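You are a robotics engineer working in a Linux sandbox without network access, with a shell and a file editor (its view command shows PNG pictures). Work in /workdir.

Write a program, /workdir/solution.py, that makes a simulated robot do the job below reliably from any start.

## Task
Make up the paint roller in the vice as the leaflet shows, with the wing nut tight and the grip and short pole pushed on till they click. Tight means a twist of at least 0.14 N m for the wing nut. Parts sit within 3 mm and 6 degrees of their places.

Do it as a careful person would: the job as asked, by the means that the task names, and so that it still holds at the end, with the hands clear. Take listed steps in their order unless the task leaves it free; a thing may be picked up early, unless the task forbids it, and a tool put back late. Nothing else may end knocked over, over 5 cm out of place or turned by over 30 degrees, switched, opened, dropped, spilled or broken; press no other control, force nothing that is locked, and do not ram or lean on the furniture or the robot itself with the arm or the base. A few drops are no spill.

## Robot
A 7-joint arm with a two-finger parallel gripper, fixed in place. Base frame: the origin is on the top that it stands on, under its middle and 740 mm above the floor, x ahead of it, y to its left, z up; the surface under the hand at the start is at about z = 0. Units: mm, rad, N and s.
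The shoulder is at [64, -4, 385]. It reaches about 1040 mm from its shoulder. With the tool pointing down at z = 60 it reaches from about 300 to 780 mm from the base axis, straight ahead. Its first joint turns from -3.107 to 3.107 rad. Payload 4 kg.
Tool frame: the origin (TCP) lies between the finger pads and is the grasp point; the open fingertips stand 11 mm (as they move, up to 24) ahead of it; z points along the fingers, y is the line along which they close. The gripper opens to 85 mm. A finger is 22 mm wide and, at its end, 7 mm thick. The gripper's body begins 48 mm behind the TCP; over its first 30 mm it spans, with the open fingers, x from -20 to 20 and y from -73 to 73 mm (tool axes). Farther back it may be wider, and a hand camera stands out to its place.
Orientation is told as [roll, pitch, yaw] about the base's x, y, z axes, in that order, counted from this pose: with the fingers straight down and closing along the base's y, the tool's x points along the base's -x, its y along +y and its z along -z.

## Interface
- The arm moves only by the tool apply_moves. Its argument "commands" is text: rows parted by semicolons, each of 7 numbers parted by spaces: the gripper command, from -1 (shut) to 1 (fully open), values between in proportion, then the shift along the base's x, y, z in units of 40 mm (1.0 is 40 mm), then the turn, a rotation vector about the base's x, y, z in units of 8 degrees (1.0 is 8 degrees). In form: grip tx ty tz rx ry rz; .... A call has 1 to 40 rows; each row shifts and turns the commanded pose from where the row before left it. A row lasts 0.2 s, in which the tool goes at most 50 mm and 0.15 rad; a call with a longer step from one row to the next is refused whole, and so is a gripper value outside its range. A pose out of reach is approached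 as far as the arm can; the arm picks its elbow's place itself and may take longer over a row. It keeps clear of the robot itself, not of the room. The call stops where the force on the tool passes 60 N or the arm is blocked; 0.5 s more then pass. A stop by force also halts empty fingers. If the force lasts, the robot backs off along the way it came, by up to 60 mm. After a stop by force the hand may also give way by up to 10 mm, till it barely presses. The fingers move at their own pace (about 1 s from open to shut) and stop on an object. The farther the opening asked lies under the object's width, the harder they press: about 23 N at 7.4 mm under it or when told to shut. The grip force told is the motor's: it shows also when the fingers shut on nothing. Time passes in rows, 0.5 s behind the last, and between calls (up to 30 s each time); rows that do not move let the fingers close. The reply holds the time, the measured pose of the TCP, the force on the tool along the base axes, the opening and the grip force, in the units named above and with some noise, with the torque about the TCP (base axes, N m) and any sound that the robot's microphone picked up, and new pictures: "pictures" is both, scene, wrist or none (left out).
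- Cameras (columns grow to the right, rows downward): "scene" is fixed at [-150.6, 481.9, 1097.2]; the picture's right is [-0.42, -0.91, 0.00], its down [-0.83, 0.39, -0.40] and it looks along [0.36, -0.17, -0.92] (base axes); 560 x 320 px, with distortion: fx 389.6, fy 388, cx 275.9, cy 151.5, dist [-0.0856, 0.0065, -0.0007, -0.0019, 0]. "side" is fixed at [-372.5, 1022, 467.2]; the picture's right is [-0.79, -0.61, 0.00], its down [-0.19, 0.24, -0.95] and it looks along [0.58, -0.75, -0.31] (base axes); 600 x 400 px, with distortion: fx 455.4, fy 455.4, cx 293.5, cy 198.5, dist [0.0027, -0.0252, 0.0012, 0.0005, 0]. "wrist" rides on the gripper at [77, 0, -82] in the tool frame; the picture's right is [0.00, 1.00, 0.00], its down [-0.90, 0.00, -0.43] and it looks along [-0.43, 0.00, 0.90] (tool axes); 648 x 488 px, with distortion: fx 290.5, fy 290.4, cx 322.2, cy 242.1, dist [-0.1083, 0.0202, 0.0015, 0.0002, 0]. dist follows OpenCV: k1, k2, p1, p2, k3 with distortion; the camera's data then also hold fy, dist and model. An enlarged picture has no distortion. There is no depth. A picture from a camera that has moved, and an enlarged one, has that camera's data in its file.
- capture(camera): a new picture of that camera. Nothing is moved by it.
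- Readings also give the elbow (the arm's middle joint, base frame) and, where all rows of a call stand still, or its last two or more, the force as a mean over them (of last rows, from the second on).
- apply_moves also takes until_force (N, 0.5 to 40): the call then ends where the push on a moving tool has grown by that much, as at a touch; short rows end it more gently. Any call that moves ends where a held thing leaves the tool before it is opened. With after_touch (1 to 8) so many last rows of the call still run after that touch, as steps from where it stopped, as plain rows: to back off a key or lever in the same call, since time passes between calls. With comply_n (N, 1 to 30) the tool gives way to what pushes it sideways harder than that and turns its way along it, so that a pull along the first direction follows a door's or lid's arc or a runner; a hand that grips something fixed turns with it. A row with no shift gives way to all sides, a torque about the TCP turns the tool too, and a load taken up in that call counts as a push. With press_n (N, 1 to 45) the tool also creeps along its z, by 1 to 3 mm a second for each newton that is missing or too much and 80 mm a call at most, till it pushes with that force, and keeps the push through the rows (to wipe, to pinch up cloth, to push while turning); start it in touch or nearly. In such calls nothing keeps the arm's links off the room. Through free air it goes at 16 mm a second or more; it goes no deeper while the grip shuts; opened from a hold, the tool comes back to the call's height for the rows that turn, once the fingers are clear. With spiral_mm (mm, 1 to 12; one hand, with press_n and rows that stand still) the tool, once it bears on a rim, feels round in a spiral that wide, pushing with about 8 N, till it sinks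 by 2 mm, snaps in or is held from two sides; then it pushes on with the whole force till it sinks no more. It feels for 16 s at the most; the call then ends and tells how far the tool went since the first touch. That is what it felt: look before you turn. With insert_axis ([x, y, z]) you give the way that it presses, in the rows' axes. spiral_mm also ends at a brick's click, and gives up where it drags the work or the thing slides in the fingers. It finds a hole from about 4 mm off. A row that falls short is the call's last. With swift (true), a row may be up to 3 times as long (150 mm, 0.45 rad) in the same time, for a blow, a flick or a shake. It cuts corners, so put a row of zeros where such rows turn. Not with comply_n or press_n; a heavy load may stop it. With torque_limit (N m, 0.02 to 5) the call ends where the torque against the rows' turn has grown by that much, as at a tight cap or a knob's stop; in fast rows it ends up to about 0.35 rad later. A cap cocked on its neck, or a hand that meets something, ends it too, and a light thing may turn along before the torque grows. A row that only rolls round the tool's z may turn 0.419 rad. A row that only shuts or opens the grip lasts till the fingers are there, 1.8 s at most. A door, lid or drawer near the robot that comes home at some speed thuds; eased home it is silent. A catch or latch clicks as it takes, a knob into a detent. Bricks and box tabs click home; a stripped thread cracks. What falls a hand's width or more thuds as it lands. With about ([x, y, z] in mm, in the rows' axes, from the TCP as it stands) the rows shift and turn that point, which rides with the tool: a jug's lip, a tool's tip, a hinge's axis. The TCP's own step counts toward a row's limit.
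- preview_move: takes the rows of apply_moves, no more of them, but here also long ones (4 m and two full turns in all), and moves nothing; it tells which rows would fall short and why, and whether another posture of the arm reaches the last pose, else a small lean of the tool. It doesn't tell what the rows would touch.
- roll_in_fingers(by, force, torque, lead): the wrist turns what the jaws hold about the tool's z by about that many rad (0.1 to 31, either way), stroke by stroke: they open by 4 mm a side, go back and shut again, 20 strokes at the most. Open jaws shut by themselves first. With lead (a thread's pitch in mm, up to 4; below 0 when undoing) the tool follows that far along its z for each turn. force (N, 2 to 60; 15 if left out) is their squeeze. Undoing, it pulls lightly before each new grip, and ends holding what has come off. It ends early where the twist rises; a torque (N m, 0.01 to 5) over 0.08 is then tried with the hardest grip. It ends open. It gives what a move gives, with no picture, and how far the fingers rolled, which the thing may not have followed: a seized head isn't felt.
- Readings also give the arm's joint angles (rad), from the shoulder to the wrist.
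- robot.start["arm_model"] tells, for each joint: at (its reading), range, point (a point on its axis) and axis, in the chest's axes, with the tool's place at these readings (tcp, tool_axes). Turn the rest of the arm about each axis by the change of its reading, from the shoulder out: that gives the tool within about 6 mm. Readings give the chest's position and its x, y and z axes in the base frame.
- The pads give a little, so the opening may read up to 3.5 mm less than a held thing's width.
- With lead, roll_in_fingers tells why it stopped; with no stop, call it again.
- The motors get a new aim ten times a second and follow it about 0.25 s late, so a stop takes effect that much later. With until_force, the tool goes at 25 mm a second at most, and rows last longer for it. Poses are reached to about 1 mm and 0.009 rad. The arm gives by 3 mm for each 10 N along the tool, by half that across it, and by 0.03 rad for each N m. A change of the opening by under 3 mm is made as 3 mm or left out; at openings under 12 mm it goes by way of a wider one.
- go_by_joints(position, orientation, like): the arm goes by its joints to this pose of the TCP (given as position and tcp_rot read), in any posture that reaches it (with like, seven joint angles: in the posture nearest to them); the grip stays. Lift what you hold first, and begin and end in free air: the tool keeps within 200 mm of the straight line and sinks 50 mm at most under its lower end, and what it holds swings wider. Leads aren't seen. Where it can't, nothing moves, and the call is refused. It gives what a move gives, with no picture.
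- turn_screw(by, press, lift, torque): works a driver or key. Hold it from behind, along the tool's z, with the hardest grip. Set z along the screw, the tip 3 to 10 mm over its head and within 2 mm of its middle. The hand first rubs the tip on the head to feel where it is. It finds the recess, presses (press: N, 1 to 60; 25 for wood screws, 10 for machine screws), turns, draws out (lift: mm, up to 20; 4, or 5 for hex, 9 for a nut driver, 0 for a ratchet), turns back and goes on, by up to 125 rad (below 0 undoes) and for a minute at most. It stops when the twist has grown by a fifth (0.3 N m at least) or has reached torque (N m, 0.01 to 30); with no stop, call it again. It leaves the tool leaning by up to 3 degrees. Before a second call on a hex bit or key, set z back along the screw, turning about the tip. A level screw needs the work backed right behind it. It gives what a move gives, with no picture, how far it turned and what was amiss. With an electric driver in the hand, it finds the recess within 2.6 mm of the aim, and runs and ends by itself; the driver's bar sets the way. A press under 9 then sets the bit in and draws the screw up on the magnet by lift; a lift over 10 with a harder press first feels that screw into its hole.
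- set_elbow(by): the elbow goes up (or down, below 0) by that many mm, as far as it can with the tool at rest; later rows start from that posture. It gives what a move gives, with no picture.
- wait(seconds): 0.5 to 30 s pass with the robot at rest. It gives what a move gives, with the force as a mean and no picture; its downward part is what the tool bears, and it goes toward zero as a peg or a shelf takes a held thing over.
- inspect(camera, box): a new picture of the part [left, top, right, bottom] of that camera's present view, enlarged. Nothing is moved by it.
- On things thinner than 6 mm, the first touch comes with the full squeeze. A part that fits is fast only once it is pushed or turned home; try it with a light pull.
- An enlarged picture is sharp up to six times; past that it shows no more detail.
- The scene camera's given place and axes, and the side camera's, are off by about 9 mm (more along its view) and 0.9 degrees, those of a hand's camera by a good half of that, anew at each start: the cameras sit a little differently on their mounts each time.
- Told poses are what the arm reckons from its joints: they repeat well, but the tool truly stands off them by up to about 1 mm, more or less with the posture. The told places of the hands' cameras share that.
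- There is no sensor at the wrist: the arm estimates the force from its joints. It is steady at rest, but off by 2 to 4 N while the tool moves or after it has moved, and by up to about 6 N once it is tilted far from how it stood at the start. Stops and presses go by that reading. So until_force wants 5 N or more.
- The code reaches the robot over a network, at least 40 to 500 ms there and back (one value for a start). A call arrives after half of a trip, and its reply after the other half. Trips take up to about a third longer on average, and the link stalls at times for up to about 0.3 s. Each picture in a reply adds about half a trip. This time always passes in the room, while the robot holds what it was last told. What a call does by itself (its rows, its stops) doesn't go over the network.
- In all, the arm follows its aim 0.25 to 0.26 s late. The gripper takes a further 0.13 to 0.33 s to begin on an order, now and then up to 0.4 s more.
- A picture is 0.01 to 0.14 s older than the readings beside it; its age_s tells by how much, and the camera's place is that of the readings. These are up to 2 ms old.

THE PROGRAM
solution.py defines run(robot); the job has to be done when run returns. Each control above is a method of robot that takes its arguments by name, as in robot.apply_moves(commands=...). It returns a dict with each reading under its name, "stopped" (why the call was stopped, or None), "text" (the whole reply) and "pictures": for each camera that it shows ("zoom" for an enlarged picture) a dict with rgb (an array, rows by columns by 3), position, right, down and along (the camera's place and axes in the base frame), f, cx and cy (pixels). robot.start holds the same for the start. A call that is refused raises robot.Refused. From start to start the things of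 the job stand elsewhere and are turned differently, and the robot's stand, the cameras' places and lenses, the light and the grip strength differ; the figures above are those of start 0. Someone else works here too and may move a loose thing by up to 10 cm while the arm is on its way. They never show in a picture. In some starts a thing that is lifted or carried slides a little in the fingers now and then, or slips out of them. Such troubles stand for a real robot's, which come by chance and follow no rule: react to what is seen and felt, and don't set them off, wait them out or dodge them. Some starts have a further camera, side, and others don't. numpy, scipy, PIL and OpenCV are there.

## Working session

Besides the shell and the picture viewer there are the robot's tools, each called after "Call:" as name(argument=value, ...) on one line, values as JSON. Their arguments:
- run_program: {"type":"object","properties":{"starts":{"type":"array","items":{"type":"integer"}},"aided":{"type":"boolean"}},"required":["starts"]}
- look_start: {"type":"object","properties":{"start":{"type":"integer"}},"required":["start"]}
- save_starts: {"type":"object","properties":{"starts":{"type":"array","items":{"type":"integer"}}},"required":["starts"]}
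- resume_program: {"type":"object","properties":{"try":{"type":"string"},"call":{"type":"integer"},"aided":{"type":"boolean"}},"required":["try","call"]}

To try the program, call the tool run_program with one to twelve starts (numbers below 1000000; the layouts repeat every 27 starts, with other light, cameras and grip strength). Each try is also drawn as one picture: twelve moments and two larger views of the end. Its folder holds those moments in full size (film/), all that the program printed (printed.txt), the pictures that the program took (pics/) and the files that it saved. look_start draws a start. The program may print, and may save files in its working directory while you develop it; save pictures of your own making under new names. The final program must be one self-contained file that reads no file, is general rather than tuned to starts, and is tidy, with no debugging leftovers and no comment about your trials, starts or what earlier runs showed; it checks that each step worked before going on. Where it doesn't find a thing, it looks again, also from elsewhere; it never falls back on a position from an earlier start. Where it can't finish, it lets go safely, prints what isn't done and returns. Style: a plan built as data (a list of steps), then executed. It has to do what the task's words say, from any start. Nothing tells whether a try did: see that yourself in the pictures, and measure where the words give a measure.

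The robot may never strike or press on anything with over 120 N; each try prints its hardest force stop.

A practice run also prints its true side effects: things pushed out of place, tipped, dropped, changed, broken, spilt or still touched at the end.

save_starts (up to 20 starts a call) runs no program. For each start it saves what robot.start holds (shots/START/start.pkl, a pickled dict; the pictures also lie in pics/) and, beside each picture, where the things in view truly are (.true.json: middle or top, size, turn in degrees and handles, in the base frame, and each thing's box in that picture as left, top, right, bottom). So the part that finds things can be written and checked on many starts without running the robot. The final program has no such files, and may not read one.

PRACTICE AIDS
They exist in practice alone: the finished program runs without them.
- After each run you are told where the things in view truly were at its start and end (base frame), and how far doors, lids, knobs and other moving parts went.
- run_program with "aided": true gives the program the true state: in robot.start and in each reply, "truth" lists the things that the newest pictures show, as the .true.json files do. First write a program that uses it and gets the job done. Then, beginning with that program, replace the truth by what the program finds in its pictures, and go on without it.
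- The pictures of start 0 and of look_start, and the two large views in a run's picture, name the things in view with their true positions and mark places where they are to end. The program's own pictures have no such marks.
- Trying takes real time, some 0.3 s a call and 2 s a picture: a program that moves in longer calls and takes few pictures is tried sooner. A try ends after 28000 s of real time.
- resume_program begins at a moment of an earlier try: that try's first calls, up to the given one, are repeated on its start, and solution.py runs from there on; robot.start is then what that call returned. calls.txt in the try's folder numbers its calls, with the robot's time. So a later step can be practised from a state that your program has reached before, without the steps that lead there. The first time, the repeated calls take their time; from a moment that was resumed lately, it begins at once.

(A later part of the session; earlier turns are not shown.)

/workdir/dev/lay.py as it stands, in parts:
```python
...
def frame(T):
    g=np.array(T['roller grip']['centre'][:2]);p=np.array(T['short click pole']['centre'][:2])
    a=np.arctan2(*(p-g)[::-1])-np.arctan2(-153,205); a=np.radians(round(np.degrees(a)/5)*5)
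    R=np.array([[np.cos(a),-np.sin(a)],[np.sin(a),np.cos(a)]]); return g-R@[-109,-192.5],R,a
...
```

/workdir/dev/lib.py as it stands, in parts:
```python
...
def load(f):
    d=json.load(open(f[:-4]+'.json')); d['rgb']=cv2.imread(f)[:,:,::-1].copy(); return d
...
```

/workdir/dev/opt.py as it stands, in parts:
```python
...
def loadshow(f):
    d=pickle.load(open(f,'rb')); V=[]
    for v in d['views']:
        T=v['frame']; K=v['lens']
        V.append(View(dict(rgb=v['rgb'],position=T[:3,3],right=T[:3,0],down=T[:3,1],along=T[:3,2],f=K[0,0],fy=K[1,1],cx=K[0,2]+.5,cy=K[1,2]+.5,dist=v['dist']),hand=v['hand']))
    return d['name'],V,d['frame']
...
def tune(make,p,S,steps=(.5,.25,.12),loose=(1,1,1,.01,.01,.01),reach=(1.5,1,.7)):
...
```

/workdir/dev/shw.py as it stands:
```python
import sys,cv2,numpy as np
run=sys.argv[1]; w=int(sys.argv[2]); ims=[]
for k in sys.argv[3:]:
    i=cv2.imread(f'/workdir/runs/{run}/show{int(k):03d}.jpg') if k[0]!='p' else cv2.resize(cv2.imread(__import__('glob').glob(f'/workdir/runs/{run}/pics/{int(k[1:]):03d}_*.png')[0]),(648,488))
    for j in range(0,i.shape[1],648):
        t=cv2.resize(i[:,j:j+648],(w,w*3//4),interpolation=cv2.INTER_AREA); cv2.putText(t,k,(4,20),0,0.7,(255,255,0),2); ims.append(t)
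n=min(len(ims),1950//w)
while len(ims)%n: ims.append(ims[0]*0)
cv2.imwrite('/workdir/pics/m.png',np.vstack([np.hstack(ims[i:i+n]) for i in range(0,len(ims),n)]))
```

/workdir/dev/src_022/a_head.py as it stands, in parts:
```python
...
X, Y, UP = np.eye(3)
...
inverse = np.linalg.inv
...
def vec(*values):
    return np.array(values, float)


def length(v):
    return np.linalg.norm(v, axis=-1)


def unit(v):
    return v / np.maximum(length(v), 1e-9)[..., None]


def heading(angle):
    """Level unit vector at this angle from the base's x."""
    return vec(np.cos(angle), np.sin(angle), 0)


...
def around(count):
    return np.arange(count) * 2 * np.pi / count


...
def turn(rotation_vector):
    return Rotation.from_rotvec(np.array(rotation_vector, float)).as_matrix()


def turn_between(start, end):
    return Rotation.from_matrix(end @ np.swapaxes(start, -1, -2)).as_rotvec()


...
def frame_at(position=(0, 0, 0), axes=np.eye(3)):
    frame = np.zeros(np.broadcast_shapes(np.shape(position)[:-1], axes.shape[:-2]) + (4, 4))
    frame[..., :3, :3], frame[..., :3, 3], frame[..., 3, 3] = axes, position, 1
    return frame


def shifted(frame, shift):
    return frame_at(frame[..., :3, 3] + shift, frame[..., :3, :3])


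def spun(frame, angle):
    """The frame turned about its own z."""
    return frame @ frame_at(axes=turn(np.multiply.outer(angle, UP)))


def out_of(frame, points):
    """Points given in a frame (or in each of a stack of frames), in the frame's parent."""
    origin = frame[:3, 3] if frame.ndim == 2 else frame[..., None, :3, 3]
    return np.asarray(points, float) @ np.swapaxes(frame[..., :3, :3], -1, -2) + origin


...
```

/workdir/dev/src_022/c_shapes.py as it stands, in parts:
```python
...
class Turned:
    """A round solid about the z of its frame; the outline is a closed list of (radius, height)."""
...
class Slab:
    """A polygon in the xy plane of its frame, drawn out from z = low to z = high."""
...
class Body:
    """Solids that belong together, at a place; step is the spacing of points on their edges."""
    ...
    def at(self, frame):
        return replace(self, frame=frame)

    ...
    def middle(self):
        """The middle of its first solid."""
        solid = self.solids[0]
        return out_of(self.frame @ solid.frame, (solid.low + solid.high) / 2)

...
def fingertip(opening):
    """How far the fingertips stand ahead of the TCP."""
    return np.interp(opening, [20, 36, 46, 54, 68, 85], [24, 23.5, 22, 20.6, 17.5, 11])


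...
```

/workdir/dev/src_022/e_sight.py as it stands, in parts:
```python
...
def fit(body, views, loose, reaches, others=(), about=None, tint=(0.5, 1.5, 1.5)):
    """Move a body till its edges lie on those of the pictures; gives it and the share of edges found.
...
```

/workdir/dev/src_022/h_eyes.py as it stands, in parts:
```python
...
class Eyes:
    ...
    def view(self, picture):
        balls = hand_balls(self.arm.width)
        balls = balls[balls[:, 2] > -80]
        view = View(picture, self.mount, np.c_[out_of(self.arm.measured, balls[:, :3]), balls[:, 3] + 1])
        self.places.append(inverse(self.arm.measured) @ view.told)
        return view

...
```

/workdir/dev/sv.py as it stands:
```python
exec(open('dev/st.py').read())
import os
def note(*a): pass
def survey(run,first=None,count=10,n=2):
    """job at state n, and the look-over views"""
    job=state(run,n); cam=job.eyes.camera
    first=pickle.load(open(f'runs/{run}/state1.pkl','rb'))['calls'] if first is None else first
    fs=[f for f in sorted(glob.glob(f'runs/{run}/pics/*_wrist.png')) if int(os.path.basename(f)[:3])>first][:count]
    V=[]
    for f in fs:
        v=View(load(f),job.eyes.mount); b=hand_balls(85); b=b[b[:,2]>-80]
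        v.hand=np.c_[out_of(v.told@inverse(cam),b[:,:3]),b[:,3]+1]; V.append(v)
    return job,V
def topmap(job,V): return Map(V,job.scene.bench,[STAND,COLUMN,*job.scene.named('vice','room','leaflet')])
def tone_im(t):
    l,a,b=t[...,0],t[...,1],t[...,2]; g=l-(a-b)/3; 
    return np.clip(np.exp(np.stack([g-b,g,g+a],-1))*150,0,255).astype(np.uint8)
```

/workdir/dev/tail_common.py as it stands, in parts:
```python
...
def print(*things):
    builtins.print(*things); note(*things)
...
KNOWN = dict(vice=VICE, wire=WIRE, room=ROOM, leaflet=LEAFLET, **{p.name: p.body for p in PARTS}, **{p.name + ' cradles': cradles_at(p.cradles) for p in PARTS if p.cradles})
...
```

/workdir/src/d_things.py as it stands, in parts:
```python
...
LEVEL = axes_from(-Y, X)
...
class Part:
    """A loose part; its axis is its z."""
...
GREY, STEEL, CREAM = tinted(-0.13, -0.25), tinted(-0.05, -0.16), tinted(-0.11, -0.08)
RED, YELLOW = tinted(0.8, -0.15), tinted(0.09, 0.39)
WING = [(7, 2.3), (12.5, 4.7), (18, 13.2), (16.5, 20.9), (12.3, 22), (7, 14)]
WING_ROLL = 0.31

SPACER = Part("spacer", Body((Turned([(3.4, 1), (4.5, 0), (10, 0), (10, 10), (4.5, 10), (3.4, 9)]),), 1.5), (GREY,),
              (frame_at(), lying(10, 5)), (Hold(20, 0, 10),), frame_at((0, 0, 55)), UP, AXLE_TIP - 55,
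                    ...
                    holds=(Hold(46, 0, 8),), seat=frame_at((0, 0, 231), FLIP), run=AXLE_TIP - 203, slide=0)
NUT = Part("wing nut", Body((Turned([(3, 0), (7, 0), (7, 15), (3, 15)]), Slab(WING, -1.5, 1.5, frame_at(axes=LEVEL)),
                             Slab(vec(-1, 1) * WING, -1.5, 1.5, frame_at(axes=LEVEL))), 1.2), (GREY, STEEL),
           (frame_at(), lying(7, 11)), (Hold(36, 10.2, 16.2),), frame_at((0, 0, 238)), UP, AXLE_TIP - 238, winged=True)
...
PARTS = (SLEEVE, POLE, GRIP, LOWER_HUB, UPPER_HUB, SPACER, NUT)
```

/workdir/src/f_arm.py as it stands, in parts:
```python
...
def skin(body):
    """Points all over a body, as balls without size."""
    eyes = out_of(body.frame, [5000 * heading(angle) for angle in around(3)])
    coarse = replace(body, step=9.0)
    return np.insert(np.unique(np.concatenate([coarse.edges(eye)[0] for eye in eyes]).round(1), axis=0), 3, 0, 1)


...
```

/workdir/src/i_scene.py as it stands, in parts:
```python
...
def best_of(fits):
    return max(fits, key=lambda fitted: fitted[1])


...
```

View /workdir/pics/m.png

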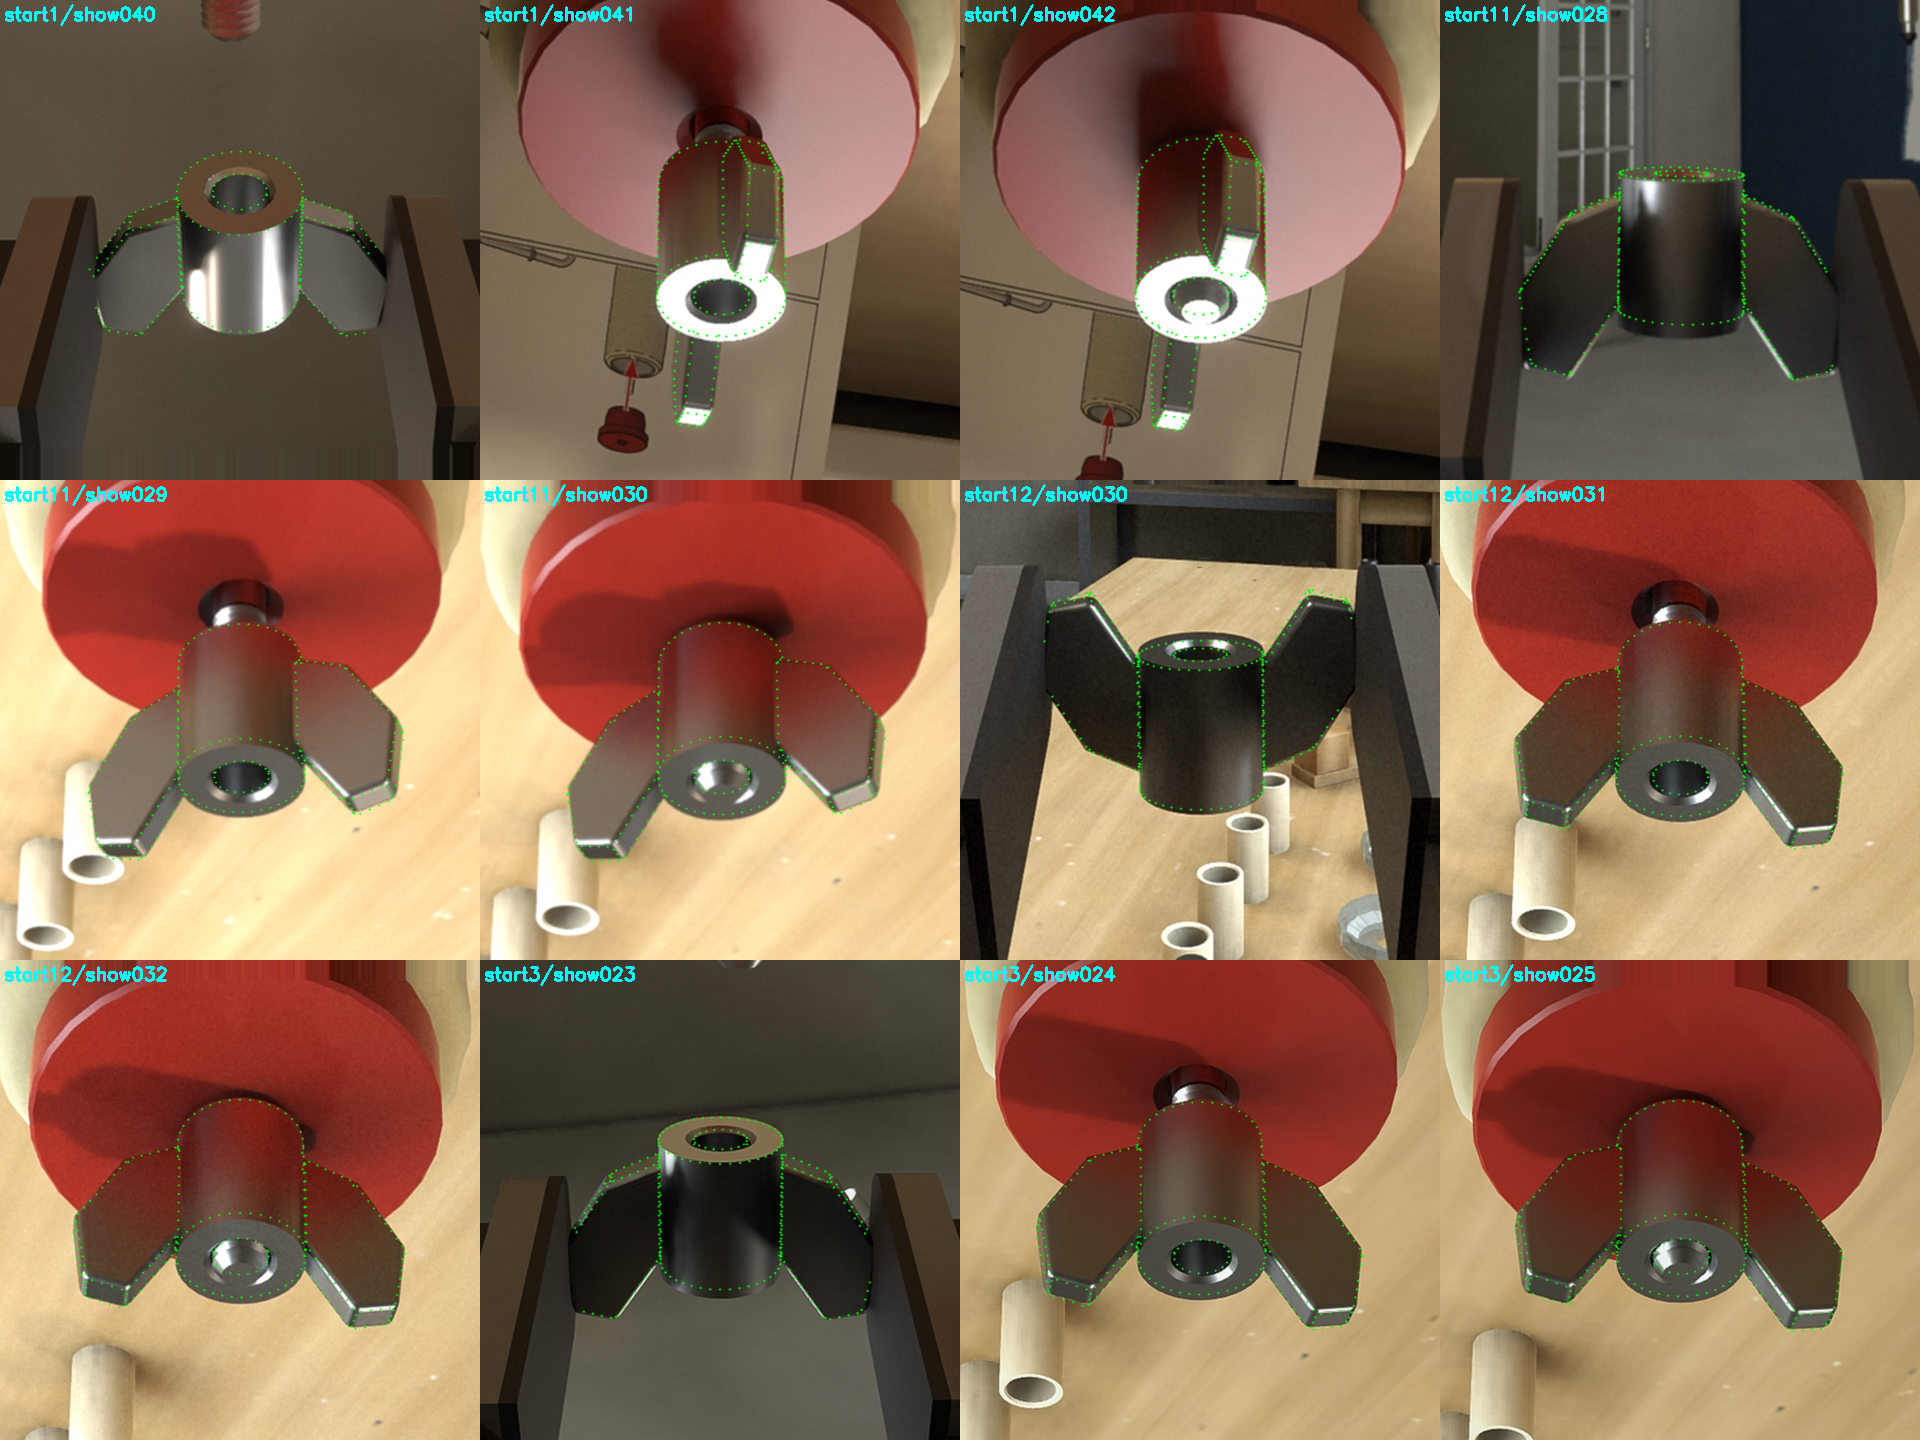

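```bash
cd /workdir && cat > dev/t38.py <<'EOF'
exec(open('dev/opt.py').read())
def pick(name,kinds=('in hand','seat')):
    S=[];seen=set()
    for f in sorted(glob.glob('runs/024_*/show*.pkl')):
        n=pickle.load(open(f,'rb'))['name']; key=(f.split('/')[1],n[0])
        if n[0] in kinds and n[1]==name and key not in seen and n[-1]>.45: seen.add(key); S.append(loadshow(f)[1:])
    return S
if sys.argv[1]=='nut':
    def make(p):
        r,h,c,t,*w=p; W=[(r,w[0]),(w[1],w[2]),(18,w[3]),(w[4],w[5]),(w[6],w[7]),(r,w[8])]
        return Body((Turned([(3,c-3),(c,0),(r,0),(r,h),(c,h),(3,h-c+3)]),Slab(W,-t,t,frame_at(axes=LEVEL)),Slab(vec(-1,1)*W,-t,t,frame_at(axes=LEVEL))),1.2)
    tune(make,[7,16,3.8,1.5,2.3,12.5,4.7,13.2,16.5,20.9,12.3,22,14],pick('wing nut'),(.4,.2,.1),loose=(.3,.3,1,.01,.01,.02),reach=(1.2,.8,.5))
else:
    def make(p):
        r,h,c,b=p
        return Body((Turned([(b,c-b),(c,0),(r,0),(r,h),(c,h),(b,h-c+b)]),),1.5)
    tune(make,[10,10,4.5,3.4],pick('spacer',('seat','confirm','examine')),(.2,.1,.05),loose=(.2,.2,.2,.003,.003,.003),reach=(1.2,.8,.5))
    tune(make,[10,10,4.5,3.4],pick('spacer',('in hand',)),(.2,.1,.05),loose=(.2,.2,.5,.01,.01,.01),reach=(1.2,.8,.5))
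EOF
export OMP_NUM_THREADS=1; (timeout 560 python3 dev/t38.py nut > dev/o1.txt &  timeout 560 python3 dev/t38.py sp > dev/o2.txt; wait); cut -c1-300 dev/o1.txt dev/o2.txt
```

```text
start 0.6102673808964049
[7.0, 16.0, 3.8, 1.5, 2.7, 12.9, 5.1, 12.8, 16.9, 20.9, 12.3, 22.0, 14.4] 0.645
[7.0, 16.2, 4.0, 1.5, 2.7, 12.9, 5.1, 13.0, 16.9, 21.1, 12.1, 22.0, 14.4] 0.66
[6.9, 16.2, 3.9, 1.5, 2.7, 12.9, 5.1, 13.1, 16.9, 21.1, 12.1, 22.0, 14.3] 0.674
[[430.5, 9.7, 277.7], [430.3, 7.1, 246.9], [307.0, 449.5, 278.1], [308.8, 449.4, 245.9], [261.4, 400.9, 277.2], [261.0, 399.7, 245.5], [311.2, 500.9, 277.4], [310.1, 499.2, 245.6], [311.8, 499.6, 276.6], [310.7, 498.3, 246.2], [309.0, 400.0, 276.3], [309.9, 399.6, 245.9], [211.0, 498.6, 276.0], [211
start 0.6315714304041437
[10.0, 10.0, 4.5, 3.4] 0.645
[10.1, 9.9, 4.5, 3.5] 0.664
[10.1, 10.0, 4.5, 3.5] 0.669
[[347.0, -124.1, 4.6], [347.4, -124.6, 5.3], [431.1, 7.5, 60.3], [479.2, 160.0, 4.8], [480.2, 160.9, 5.9], [571.3, 132.8, 60.8], [203.9, 734.2, 5.4], [203.4, 734.9, 5.6], [309.6, 449.8, 60.7], [171.8, 414.4, 3.9], [171.4, 415.2, 5.4], [260.3, 400.4, 60.6], [227.5, 438.4, 3.9], [228.0, 439.3, 5.2], [
start 0.7391507396084123
[10.0, 10.0, 4.5, 3.4] 0.74
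[10.0, 10.1, 4.5, 3.4] 0.742
[10.0, 10.05, 4.45, 3.4] 0.749
[[430.1, 10.5, 275.8], [574.4, 134.8, 275.2], [308.0, 449.7, 276.7], [260.6, 401.1, 274.9], [309.4, 399.6, 275.7], [311.3, 501.3, 273.8], [312.4, 498.9, 274.6], [310.7, 400.7, 275.7], [211.4, 499.5, 276.2], [308.4, 400.0, 275.8], [310.6, 500.4, 274.3], [311.0, 201.3, 274.4]]
```

```bash
cd /workdir && python3 - <<'EOF'
import re
p='src/d_things.py'; s=open(p).read()
s=s.replace("WING = [(7, 2.3), (12.5, 4.7), (18, 13.2), (16.5, 20.9), (12.3, 22), (7, 14)]","WING = [(7, 2.7), (12.9, 5.1), (18, 13.1), (16.9, 21.1), (12.1, 22), (7, 14.3)]")
s=s.replace("""SPACER = Part("spacer", Body((Turned([(3.4, 1), (4.5, 0), (10, 0), (10, 10), (4.5, 10), (3.4, 9)]),), 1.5), (GREY,),""",
"""SPACER = Part("spacer", Body((Turned([(3.45, 1), (4.5, 0), (10.12, 0), (10.12, 10.1), (4.5, 10.1), (3.45, 9.1)]),), 1.5), (GREY,),""")
s=s.replace("""Body((Turned([(3, 0), (7, 0), (7, 15), (3, 15)]), Slab(WING, -1.5, 1.5, frame_at(axes=LEVEL)),
                             Slab(vec(-1, 1) * WING, -1.5, 1.5, frame_at(axes=LEVEL))), 1.2)""",
"""Body((Turned([(3, 0.9), (3.9, 0), (6.95, 0), (6.95, 16.1), (3.9, 16.1), (3, 15.2)]),
                             Slab(WING, -1.5, 1.5, frame_at(axes=LEVEL)),
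                             Slab(vec(-1, 1) * WING, -1.5, 1.5, frame_at(axes=LEVEL))), 1.2)""")
open(p,'w').write(s)
EOF
cat > dev/t39.py <<'EOF'
exec(open('dev/sv.py').read())
W={'spacer':'spacer','lower hub':'hub','upper hub':'hub','sleeve':'sleeve','wing nut':'nut','grip':'grip','pole':'pole'}
MID={'spacer':5,'lower hub':14,'upper hub':14,'sleeve':75,'wing nut':11,'grip':62.5,'pole':180}
rows={}
for d in sorted(glob.glob('runs/02[24]_start*')):
    seen=set(); FS=sorted(glob.glob(d+'/show*.pkl'))
    S=[pickle.load(open(f,'rb')) for f in FS]
    tr=[np.array(t['centre'][:2]) for s in S if s['name'][0]=='seat' for t in s['truth'] if t['centre'][2]>50 and abs(t['centre'][2]-148)>0 and any(w in t['name'] for w in('spacer','hub','nut')) and length(np.array(t['centre'][:2])-s['things']['wire'][:2,3])<4]
    ax=np.mean(tr,0) if tr else None
    for f,s in zip(FS,S):
        if s['name'][0]!='in hand' or s['name'][1] in seen: continue
        n=s['name'][1]; seen.add(n); part=[p for p in PARTS if p.name==n][0]; view=loadshow(f)[1][0]
        c=out_of(s['frame'],MID[n]*UP); T=[t for t in s['truth'] if W[n] in t['name'] and length(np.array(t['centre'])-c)<15]
        if not T: continue
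        tool=s['tool']; pads=tool@frame_at((0,0,fingertip(part.holds[0].width)-8)); start=part.body.at(tool@s['load']); roll=.08 if part.winged else .01
        others=[KNOWN[k].at(F) for k,F in s['things'].items() if k in KNOWN and k!='room']
        fw=unit((c-view.eye)*(1,1,0)); B=np.stack([fw,np.cross(UP,fw),UP],1); ae=np.r_[ax-out_of(s['things']['wire'],250*UP)[:2],0]
        row=[]
        for loose in ((2,.5,2,roll,.07,roll),(.4,.5,.4,roll,.004,roll),(.2,.5,.2,roll,.002,roll)):
            b,sc=fit(start,[view],loose,(5,3,2,1.2,.8),others,pads)
            ch=inverse(pads)@b.frame@inverse(start.frame)@pads
            row.append(np.r_[(np.array(T[0]['centre'])-out_of(b.frame,MID[n]*UP)-ae)@B,sc,length(ch[:3,3]),np.degrees(turn_between(np.eye(3),ch[:3,:3]))[1]])
        rows.setdefault(n,[]).append(row)
for n,r in rows.items():
    r=np.array(r); print(n)
    for k in range(3): print('   ',r[:,k].mean(0),r[:,k].std(0))
    print('    score loss',(r[:,0,3]-r[:,1,3]).round(2),'shift',r[:,1,4].round(1))
EOF
python3 dev/t39.py
```

```text
spacer
    [ 0.5  -0.2  -0.18  0.77  0.98  0.  ] [0.64 0.44 0.49 0.06 0.49 0.64]
    [ 0.76 -0.2  -0.25  0.76  0.7   0.03] [0.61 0.44 0.5  0.06 0.3  0.15]
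    [ 0.83 -0.2  -0.26  0.75  0.65  0.02] [0.7  0.44 0.52 0.06 0.29 0.04]
    score loss [ 0.11  0.01  0.03 -0.    0.    0.01  0.03  0.01  0.    0.   -0.    0.01  0.01] shift [0.6 0.5 1.2 0.3 0.9 1.1 1.2 0.6 0.3 0.7 0.7 0.5 0.4]
lower hub
    [ 0.33 -0.26 -0.42  0.82  0.92 -0.01] [0.39 0.5  0.33 0.05 0.3  0.12]
    [ 0.29 -0.25 -0.41  0.82  0.8   0.  ] [0.38 0.5  0.32 0.05 0.26 0.05]
    [ 0.26 -0.24 -0.39  0.81  0.7   0.01] [0.47 0.5  0.31 0.05 0.25 0.03]
    score loss [ 0.    0.01  0.   -0.    0.02  0.    0.    0.    0.   -0.    0.    0.  ] shift [0.8 0.9 0.7 0.9 1.2 1.  1.3 0.5 0.5 0.6 0.6 0.6]
sleeve
    [ 0.02 -0.08  0.49  0.5   1.36 -0.13] [0.5  0.3  0.85 0.07 0.65 1.31]
    [ 0.77 -0.12  0.14  0.49  0.79  0.1 ] [1.61 0.32 0.78 0.1  0.29 0.2 ]
    [ 0.89 -0.16  0.01  0.47  0.56  0.07] [1.59 0.38 0.77 0.1  0.3  0.06]
    score loss [ 0.    0.01  0.04 -0.02  0.03  0.03  0.01 -0.05  0.   -0.15  0.21] shift [1.  0.5 1.4 0.6 1.  1.  0.6 0.4 0.7 1.  0.4]
upper hub
    [-0.15 -0.22  0.36  0.81  1.01  0.52] [0.43 0.53 0.59 0.05 0.38 0.58]
    [-0.08 -0.22  0.29  0.8   0.79  0.05] [0.46 0.54 0.59 0.06 0.29 0.07]
    [ 0.03 -0.21  0.17  0.78  0.63  0.01] [0.52 0.55 0.64 0.06 0.23 0.04]
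    score loss [ 0.02  0.02 -0.    0.07 -0.02  0.01  0.02  0.    0.04  0.02  0.    0.02  0.05] shift [0.9 1.  0.5 0.9 1.1 0.4 1.5 0.7 0.7 0.6 0.5 1.1 0.6]
wing nut
    [-0.29 -0.34 -0.05  0.72  1.33  0.17] [1.03 0.6  0.73 0.06 0.46 1.  ]
    [-0.23 -0.35 -0.11  0.71  0.97  0.03] [0.63 0.6  0.54 0.06 0.3  0.04]
    [-0.24 -0.36 -0.31  0.67  0.8  -0.  ] [0.65 0.61 0.57 0.08 0.27 0.01]
    score loss [ 0.   -0.01  0.01  0.    0.    0.01  0.    0.01  0.01  0.03  0.01  0.02] shift [1.  1.4 1.1 0.9 1.1 0.5 0.8 0.9 1.3 1.2 0.4 1.2]
grip
    [ 0.53 -0.06 -1.15  0.71  0.93  0.14] [0.55 0.66 0.58 0.04 0.33 0.46]
    [ 0.47 -0.06 -1.01  0.71  0.79  0.09] [0.56 0.66 0.45 0.04 0.23 0.16]
    [ 0.4  -0.06 -0.77  0.68  0.59  0.01] [0.53 0.67 0.41 0.03 0.16 0.07]
    score loss [ 0.03 -0.03  0.03 -0.01  0.01  0.    0.03 -0.03  0.02 -0.    0.01  0.03] shift [1.1 0.4 1.1 1.  0.8 0.8 0.8 0.9 1.  0.5 0.7 0.4]
pole
    [-0.97 -0.07  0.67  0.64  0.85 -0.19] [0.61 0.6  0.77 0.05 0.27 0.39]
    [-1.06 -0.08  0.63  0.63  0.62 -0.03] [0.53 0.6  0.57 0.06 0.22 0.15]
    [-1.07 -0.07  0.48  0.61  0.44 -0.  ] [0.49 0.61 0.43 0.05 0.13 0.05]
    score loss [-0.02  0.03 -0.    0.01 -0.    0.02  0.   -0.01 -0.02  0.    0.04  0.02] shift [0.5 0.7 0.4 1.1 0.5 0.7 0.3 0.7 0.8 0.6 0.3 0.8]
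```

```bash
cd /workdir && sed -i 's/for loose in ((2,.5,2,roll,.07,roll),(.4,.5,.4,roll,.004,roll),(.2,.5,.2,roll,.002,roll))/for loose in ((2,.5,2,roll,.07,roll),(.5,.5,.5,roll,.03,roll),(.4,.5,.4,roll,.012,roll))/' dev/t39.py && python3 dev/t39.py
```

```text
spacer
    [ 0.5  -0.2  -0.18  0.77  0.98  0.  ] [0.64 0.44 0.49 0.06 0.49 0.64]
    [ 0.75 -0.2  -0.25  0.77  0.71  0.06] [0.65 0.44 0.51 0.06 0.31 0.65]
    [ 0.78 -0.2  -0.26  0.77  0.69  0.06] [0.66 0.44 0.51 0.06 0.3  0.53]
    score loss [ 0.   -0.    0.03 -0.    0.    0.    0.02  0.01  0.    0.   -0.01  0.    0.  ] shift [0.6 0.5 1.3 0.3 0.9 1.1 1.3 0.7 0.3 0.7 0.7 0.5 0.4]
lower hub
    [ 0.33 -0.26 -0.42  0.82  0.92 -0.01] [0.39 0.5  0.33 0.05 0.3  0.12]
    [ 0.3  -0.25 -0.41  0.82  0.83 -0.01] [0.37 0.5  0.32 0.05 0.26 0.12]
    [ 0.3  -0.25 -0.41  0.82  0.8  -0.  ] [0.38 0.5  0.32 0.05 0.25 0.11]
    score loss [-0.    0.   -0.    0.    0.01  0.   -0.   -0.   -0.   -0.    0.    0.  ] shift [0.8 0.9 0.7 0.9 1.3 1.  1.3 0.6 0.5 0.6 0.6 0.6]
sleeve
    [ 0.02 -0.08  0.49  0.5   1.36 -0.13] [0.5  0.3  0.85 0.07 0.65 1.31]
    [ 0.51 -0.22  0.2   0.51  0.9  -0.09] [0.99 0.55 0.8  0.08 0.3  0.75]
    [ 0.72 -0.14  0.14  0.49  0.81  0.06] [1.51 0.35 0.81 0.1  0.32 0.34]
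    score loss [-0.   -0.    0.02 -0.02  0.01  0.    0.   -0.05  0.   -0.15  0.12] shift [1.1 0.6 1.5 0.6 1.2 1.1 0.8 0.5 0.7 1.  0.8]
upper hub
    [-0.15 -0.22  0.36  0.81  1.01  0.52] [0.43 0.53 0.59 0.05 0.38 0.58]
    [-0.08 -0.22  0.29  0.8   0.87  0.45] [0.42 0.53 0.59 0.05 0.3  0.49]
    [-0.05 -0.22  0.26  0.8   0.8   0.24] [0.44 0.53 0.6  0.05 0.29 0.28]
    score loss [ 0.01  0.02 -0.    0.02  0.   -0.   -0.    0.    0.03  0.01  0.02  0.01  0.02] shift [1.1 1.1 0.5 1.  0.9 0.4 1.6 0.7 0.8 0.8 0.5 1.1 0.8]
wing nut
    [-0.29 -0.34 -0.05  0.72  1.33  0.17] [1.03 0.6  0.73 0.06 0.46 1.  ]
    [-0.23 -0.35 -0.1   0.72  1.01  0.27] [0.66 0.6  0.57 0.06 0.29 0.48]
    [-0.23 -0.35 -0.11  0.72  0.98  0.17] [0.63 0.6  0.55 0.06 0.3  0.2 ]
    score loss [-0.   -0.01  0.01  0.   -0.    0.01  0.   -0.    0.    0.02  0.    0.03] shift [1.  1.4 1.1 0.9 1.1 0.6 0.8 0.9 1.4 1.3 0.4 1.2]
grip
    [ 0.53 -0.06 -1.15  0.71  0.93  0.14] [0.55 0.66 0.58 0.04 0.33 0.46]
    [ 0.5  -0.06 -1.04  0.71  0.83  0.09] [0.56 0.66 0.49 0.04 0.27 0.42]
    [ 0.48 -0.06 -1.01  0.71  0.81  0.08] [0.56 0.66 0.47 0.04 0.24 0.33]
    score loss [ 0.01 -0.03  0.02 -0.01  0.    0.    0.02  0.01  0.   -0.    0.    0.  ] shift [1.2 0.4 1.3 1.  0.8 0.8 0.9 0.8 1.1 0.5 0.7 0.4]
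pole
    [-0.97 -0.07  0.67  0.64  0.85 -0.19] [0.61 0.6  0.77 0.05 0.27 0.39]
    [-1.03 -0.08  0.62  0.63  0.67 -0.1 ] [0.54 0.6  0.62 0.06 0.22 0.33]
    [-1.05 -0.07  0.62  0.63  0.62 -0.05] [0.54 0.59 0.58 0.05 0.22 0.31]
    score loss [-0.02  0.03 -0.01 -0.    0.01 -0.    0.01  0.02 -0.01 -0.    0.   -0.01] shift [0.6 0.7 0.5 1.2 0.5 0.7 0.4 0.7 0.9 0.6 0.5 1. ]
```

```bash
cd /workdir && grep -n -A1 'examine' runs/024_start10/log.txt | grep -A1 -E 'hub' | cut -c1-210 | head -50; grep -A1 'examine' runs/024_start7/log.txt | cut -c1-210 | head -24; python3 dev/shw.py 024_start10 640 42 && cp pics/m.png pics/m1.png && python3 dev/shw.py 024_start7 640 5 && python3 -c "
import cv2,numpy as np
cv2.imwrite('/workdir/pics/m.png',np.vstack([cv2.imread('/workdir/pics/m1.png'),cv2.imread('/workdir/pics/m.png')]))"
```

```text
34:[477s c120] examine lower hub [636.32 195.09  14.  ] [ 0. -0. -1.] 0.45 [0.47, 0.19, 0.19, 0.18, 0.18, 0.18]
35-          show 15 [636.32 195.09  14.  ] [([636.0, 196.0, 14.0], 26.0, 180)]
36:[509s c128] examine upper hub [753.39  78.23  14.  ] [0. 0. 1.] 0.61 [0.61, 0.18, 0.18, 0.16, 0.14, 0.13]
37-          show 16 [753.39  78.23  14.  ] [([753.0, 78.0, 14.0], 0.0, 0)]
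--
192:[1055s c447] examine upper hub [819.06 291.49  14.  ] [ 0. -0. -1.] 0.3 [0.3, 0.19, 0.14, 0.13, 0.13, 0.13]
193-          show 42 [819.06 291.49  14.  ] [([817.0, 289.0, 22.0], -53.0, 23)]
--
204:[1177s c508] examine upper hub [813.93 289.72  14.  ] [ 0. -0. -1.] 0.23 [0.22, 0.16, 0.15, 0.13, 0.11, 0.1]
205-          show 47 [813.93 289.72  14.  ] [([817.0, 289.0, 22.0], -53.0, 23)]
--
216:[1272s c574] examine upper hub [819.41 292.15  14.  ] [ 0. -0. -1.] 0.25 [0.22, 0.19, 0.16, 0.15, 0.13, 0.12]
217-          show 52 [819.41 292.15  14.  ] [([817.0, 289.0, 22.0], -53.0, 23)]
--
248:[1399s c674] examine upper hub [816.78 293.1   14.  ] [ 0. -0. -1.] 0.3 [0.3, 0.2, 0.16, 0.15, 0.15, 0.14]
249-          show 67 [816.78 293.1   14.  ] [([817.0, 289.0, 22.0], -53.0, 23)]
[225s c51] examine sleeve [405.51 403.53  75.  ] [0. 0. 1.] 0.46 [0.46]
          show 1 [405.51 403.53  75.  ] [([406.0, 405.0, 75.0], 97.0, 0)]
[296s c60] examine pole [405.28  53.97  30.  ] [-0. -1.  0.] 0.5 [0.41, 0.31, 0.28, 0.24, 0.23, 0.23]
          show 2 [405.28  53.97  30.  ] [([406.0, 55.0, 30.0], 180.0, 90)]
[357s c68] examine grip [200.84 206.16  30.  ] [ 0. -1.  0.] 0.67 [0.68, 0.4, 0.38, 0.38, 0.38, 0.38]
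          show 3 [200.84 206.16  30.  ] [([201.0, 208.0, 30.0], -177.0, 90)]
[388s c76] examine lower hub [403.17 553.48  14.  ] [ 0. -0. -1.] 0.7 [0.7, 0.32, 0.29, 0.28, 0.28, 0.28]
          show 4 [403.17 553.48  14.  ] [([404.0, 555.0, 14.0], 116.0, 180)]
[416s c83] examine upper hub [500.64 628.97  14.  ] [ 0. -0. -1.] 0.28 [0.27, 0.25, 0.2, 0.19, 0.19, 0.19]
          show 5 [500.64 628.97  14.  ] [([505.0, 634.0, 14.0], 91.0, 0)]
[467s c91] examine spacer [185.3  372.53   5.  ] [0. 0. 1.] 0.62 [0.62, 0.25, 0.24, 0.22, 0.21, 0.21]
          show 6 [185.3  372.53   5.  ] [([185.0, 374.0, 5.0], 160.0, 0)]
[545s c99] examine wing nut [300.88 617.18   7.  ] [0.81 0.58 0.  ] 0.49 [0.5, 0.49, 0.49, 0.38, 0.2, 0.19]
          show 7 [300.88 617.18   7.  ] [([304.0, 621.0, 7.0], 126.0, 90)]
--
[956s c354] examine sleeve [405.38 403.38  75.  ] [0. 0. 1.] 0.51 [0.51]
          show 23 [405.38 403.38  75.  ] []
[987s c363] examine pole [405.32  53.54  30.  ] [-0. -1.  0.] 0.51 [0.44, 0.33, 0.3, 0.25, 0.24, 0.22]
          show 24 [405.32  53.54  30.  ] []
[1004s c371] examine grip [200.76 206.04  30.  ] [ 0. -1.  0.] 0.64 [0.65, 0.44, 0.4, 0.39, 0.34, 0.33]
          show 25 [200.76 206.04  30.  ] []
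[1018s c378] examine lower hub [ 56.93 505.35  14.  ] [ 0. -0. -1.] 0.72 [0.72, 0.26, 0.24, 0.24, 0.23, 0.23]
          show 26 [ 56.93 505.35  14.  ] []
[1032s c385] examine upper hub [500.43 627.    14.  ] [0. 0. 1.] 0.22 [0.2, 0.19, 0.19, 0.17, 0.16, 0.16]
```

View /workdir/pics/m.png

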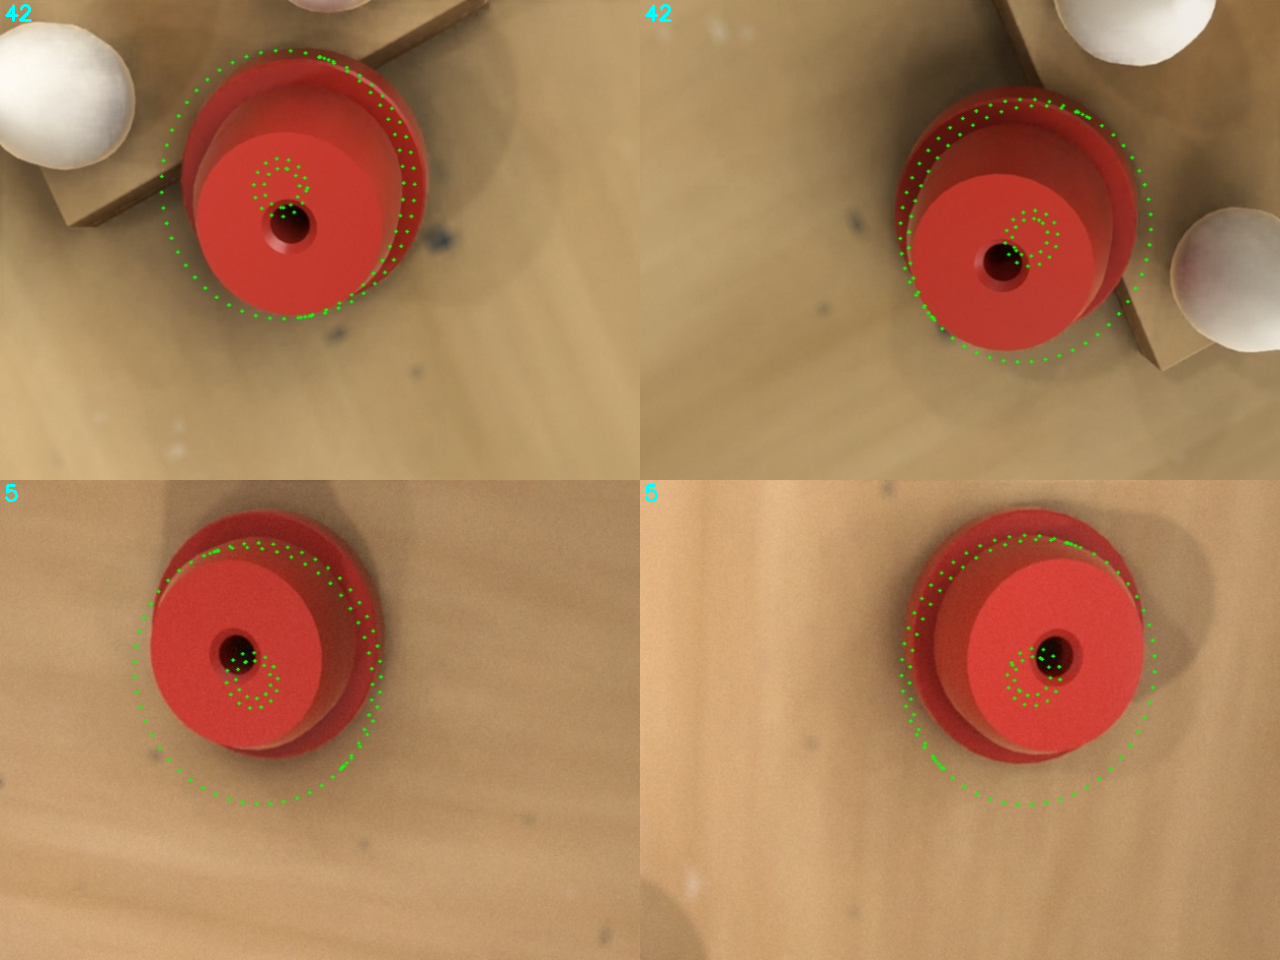

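```bash
cd /workdir && cat > dev/t40.py <<'EOF'
exec(open('dev/sv.py').read())
def ring(radius,count): return [radius*heading(a) for a in around(count)]
def any_lie(part,middle,views,others):
    starts=[]
    for rest in part.rests:
        upright=abs(rest[2,2])>.9 and not part.winged
        for angle in around(1 if upright else 12):
            body=part.body.at(spun(frame_at(),angle)@rest)
            starts+=[body.at(shifted(body.frame,(middle-body.middle)*(1,1,0)+aside)) for aside in [0*X]+ring(6,6 if upright else 0)]
    rough=sorted((fit(s,views,(6,6,0,0,0,.15),(8,5,3,2,1.2),others) for s in starts),key=lambda f:-f[1])
    if rough[0][1]>.45: return rough[0]
    props=[]
    for body,_ in rough[:2]+[(s,0) for s in starts if abs(s.frame[2,2])>.9][::7]:
        size=np.ptp(skin(body)[:,:2],axis=0).max()
        for tilt in [0*X]+ring(min(.35,25/size),6):
            props.append(body.at(frame_at(body.middle+UP*length(tilt)*size/2,turn(tilt))@frame_at(-body.middle)@body.frame))
    return best_of(rough[:1]+[fit(s,views,(5,5,5,.2,.2,.2),(8,6,4,3,2,1.2,1),others) for s in props])
k=0
for f in sorted(glob.glob('runs/024_*/show*.pkl')):
    d=pickle.load(open(f,'rb')); n=d['name']
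    if n[0]!='examine' or not .17<n[-1]<.42: continue
    k+=1
    if k%2!=int(sys.argv[1]): continue
    part=[p for p in PARTS if p.name==n[1]][0]; _,V,F=loadshow(f); t=time.time()
    others=[KNOWN[k].at(F) for k,F in d['things'].items() if k in KNOWN and k!='room']
    b,sc=any_lie(part,part.body.at(F).middle,V,others)
    print(f[9:],n[1],len(V),round(n[-1],2),'->',round(sc,2),b.middle,b.frame[:3,2],f'{time.time()-t:.0f}s',[(t['name'],t['centre'],t['tilt']) for t in d['truth'] if length(vec(*t['centre'])[:2]-b.middle[:2])<25],flush=True)
EOF
export OMP_NUM_THREADS=1; (timeout 560 python3 dev/t40.py 0 > dev/o1.txt &  timeout 560 python3 dev/t40.py 1 > dev/o2.txt; wait); sort dev/o1.txt dev/o2.txt | cut -c1-200
```

```text
start10/show001.pkl sleeve 2 0.4 -> 0.43 [394.99 289.04  75.  ] [0. 0. 1.] 5s [('fleece sleeve', [395.0, 289.0, 75.0], 0)]
start10/show007.pkl pole 2 0.42 -> 0.15 [ 398.99 -177.52   30.38] [0.55 0.84 0.02] 4s [('short click pole', [397.0, -178.0, 30.0], 90)]
start10/show009.pkl grip 2 0.38 -> 0.58 [359.21  74.85  27.92] [-0.71 -0.71 -0.  ] 3s [('roller grip', [359.0, 75.0, 30.0], 90)]
start10/show010.pkl grip 2 0.21 -> 0.32 [894.06 325.07  15.47] [-0.72 -0.69 -0.06] 3s [('candle bulb', [899.0, 336.0, 32.0], 0)]
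start10/show013.pkl grip 1 0.17 -> 0.2 [861.35 424.69  30.  ] [0. 1. 0.] 2s []
start10/show039.pkl pole 2 0.42 -> 0.17 [ 398.1  -178.66   30.1 ] [-0.56 -0.83 -0.  ] 5s [('short click pole', [397.0, -178.0, 30.0], 90)]
start10/show042.pkl upper hub 2 0.3 -> 0.83 [817.59 289.94  20.21] [-0.28 -0.28  0.92] 5s [('roller hub', [817.0, 289.0, 22.0], 23)]
start10/show047.pkl upper hub 2 0.23 -> 0.75 [818.09 289.32  22.5 ] [-0.28 -0.27  0.92] 5s [('roller hub', [817.0, 289.0, 22.0], 23)]
start10/show052.pkl upper hub 2 0.25 -> 0.81 [818.03 289.16  22.26] [-0.28 -0.27  0.92] 5s [('roller hub', [817.0, 289.0, 22.0], 23)]
start10/show053.pkl wing nut 2 0.41 -> 0.47 [438.89  28.44   7.  ] [0.19 0.98 0.  ] 3s [('wing nut', [440.0, 32.0, 7.0], 90)]
start10/show058.pkl wing nut 1 0.18 -> 0.19 [853.52 564.17  14.52] [ 0.34 -0.    0.94] 4s [('candle tube', [838.0, 548.0, 21.0], 0)]
start10/show061.pkl grip 2 0.23 -> 0.28 [345.32  61.52  27.78] [0.75 0.66 0.01] 4s [('roller grip', [359.0, 75.0, 30.0], 90)]
start10/show062.pkl grip 1 0.23 -> 0.22 [895.62 324.18  42.76] [-0.85 -0.53 -0.05] 2s [('candle bulb', [899.0, 336.0, 32.0], 0)]
start10/show065.pkl grip 1 0.18 -> 0.2 [860.96 425.    30.  ] [-0.  1.  0.] 2s []
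start10/show066.pkl grip 1 0.18 -> 0.16 [844.48 554.74  41.86] [-0.78 -0.62  0.  ] 2s [('candle tube', [838.0, 548.0, 21.0], 0)]
start10/show067.pkl upper hub 2 0.3 -> 0.83 [817.59 289.84  20.18] [-0.28 -0.28  0.92] 5s [('roller hub', [817.0, 289.0, 22.0], 23)]
start13/show002.pkl sleeve 2 0.19 -> 0.21 [550.51  34.24  75.  ] [0. 0. 1.] 5s []
start13/show003.pkl sleeve 1 0.18 -> 0.25 [-101.43  517.84   27.  ] [0. 1. 0.] 3s []
start13/show021.pkl sleeve 1 0.18 -> 0.47 [402.04 318.16  40.15] [ 1.   -0.03  0.02] 4s []
start13/show032.pkl sleeve 2 0.18 -> 0.23 [527.66  40.4   25.22] [1.   0.01 0.02] 7s []
start13/show033.pkl sleeve 2 0.18 -> 0.38 [425.32 172.38  36.79] [-0.    1.   -0.07] 8s []
start13/show054.pkl sleeve 1 0.21 -> 0.37 [365.04  31.56  39.25] [-0.01  0.99  0.14] 3s []
start13/show061.pkl sleeve 1 0.21 -> 0.52 [432.34 639.95  75.  ] [0. 0. 1.] 1s [('fleece sleeve', [432.0, 640.0, 75.0], 0)]
start13/show071.pkl sleeve 2 0.22 -> 0.28 [386.02  26.35  75.  ] [0. 0. 1.] 7s []
start13/show076.pkl sleeve 1 0.17 -> 0.25 [-102.21  526.05   27.  ] [ 0. -1.  0.] 4s []
start7/show005.pkl upper hub 2 0.28 -> 0.86 [504.43 632.55  14.  ] [0. 0. 1.] 2s [('roller hub', [505.0, 634.0, 14.0], 0)]
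start7/show027.pkl upper hub 2 0.22 -> 0.79 [504.42 632.51  14.  ] [0. 0. 1.] 2s []
start7/show028.pkl upper hub 1 0.17 -> 0.21 [ 85.35 492.7   26.84] [ 0.95  0.02 -0.31] 3s []
start9/show001.pkl sleeve 2 0.42 -> 0.47 [406.5   98.56  75.  ] [0. 0. 1.] 2s [('fleece sleeve', [406.0, 98.0, 75.0], 0)]
```

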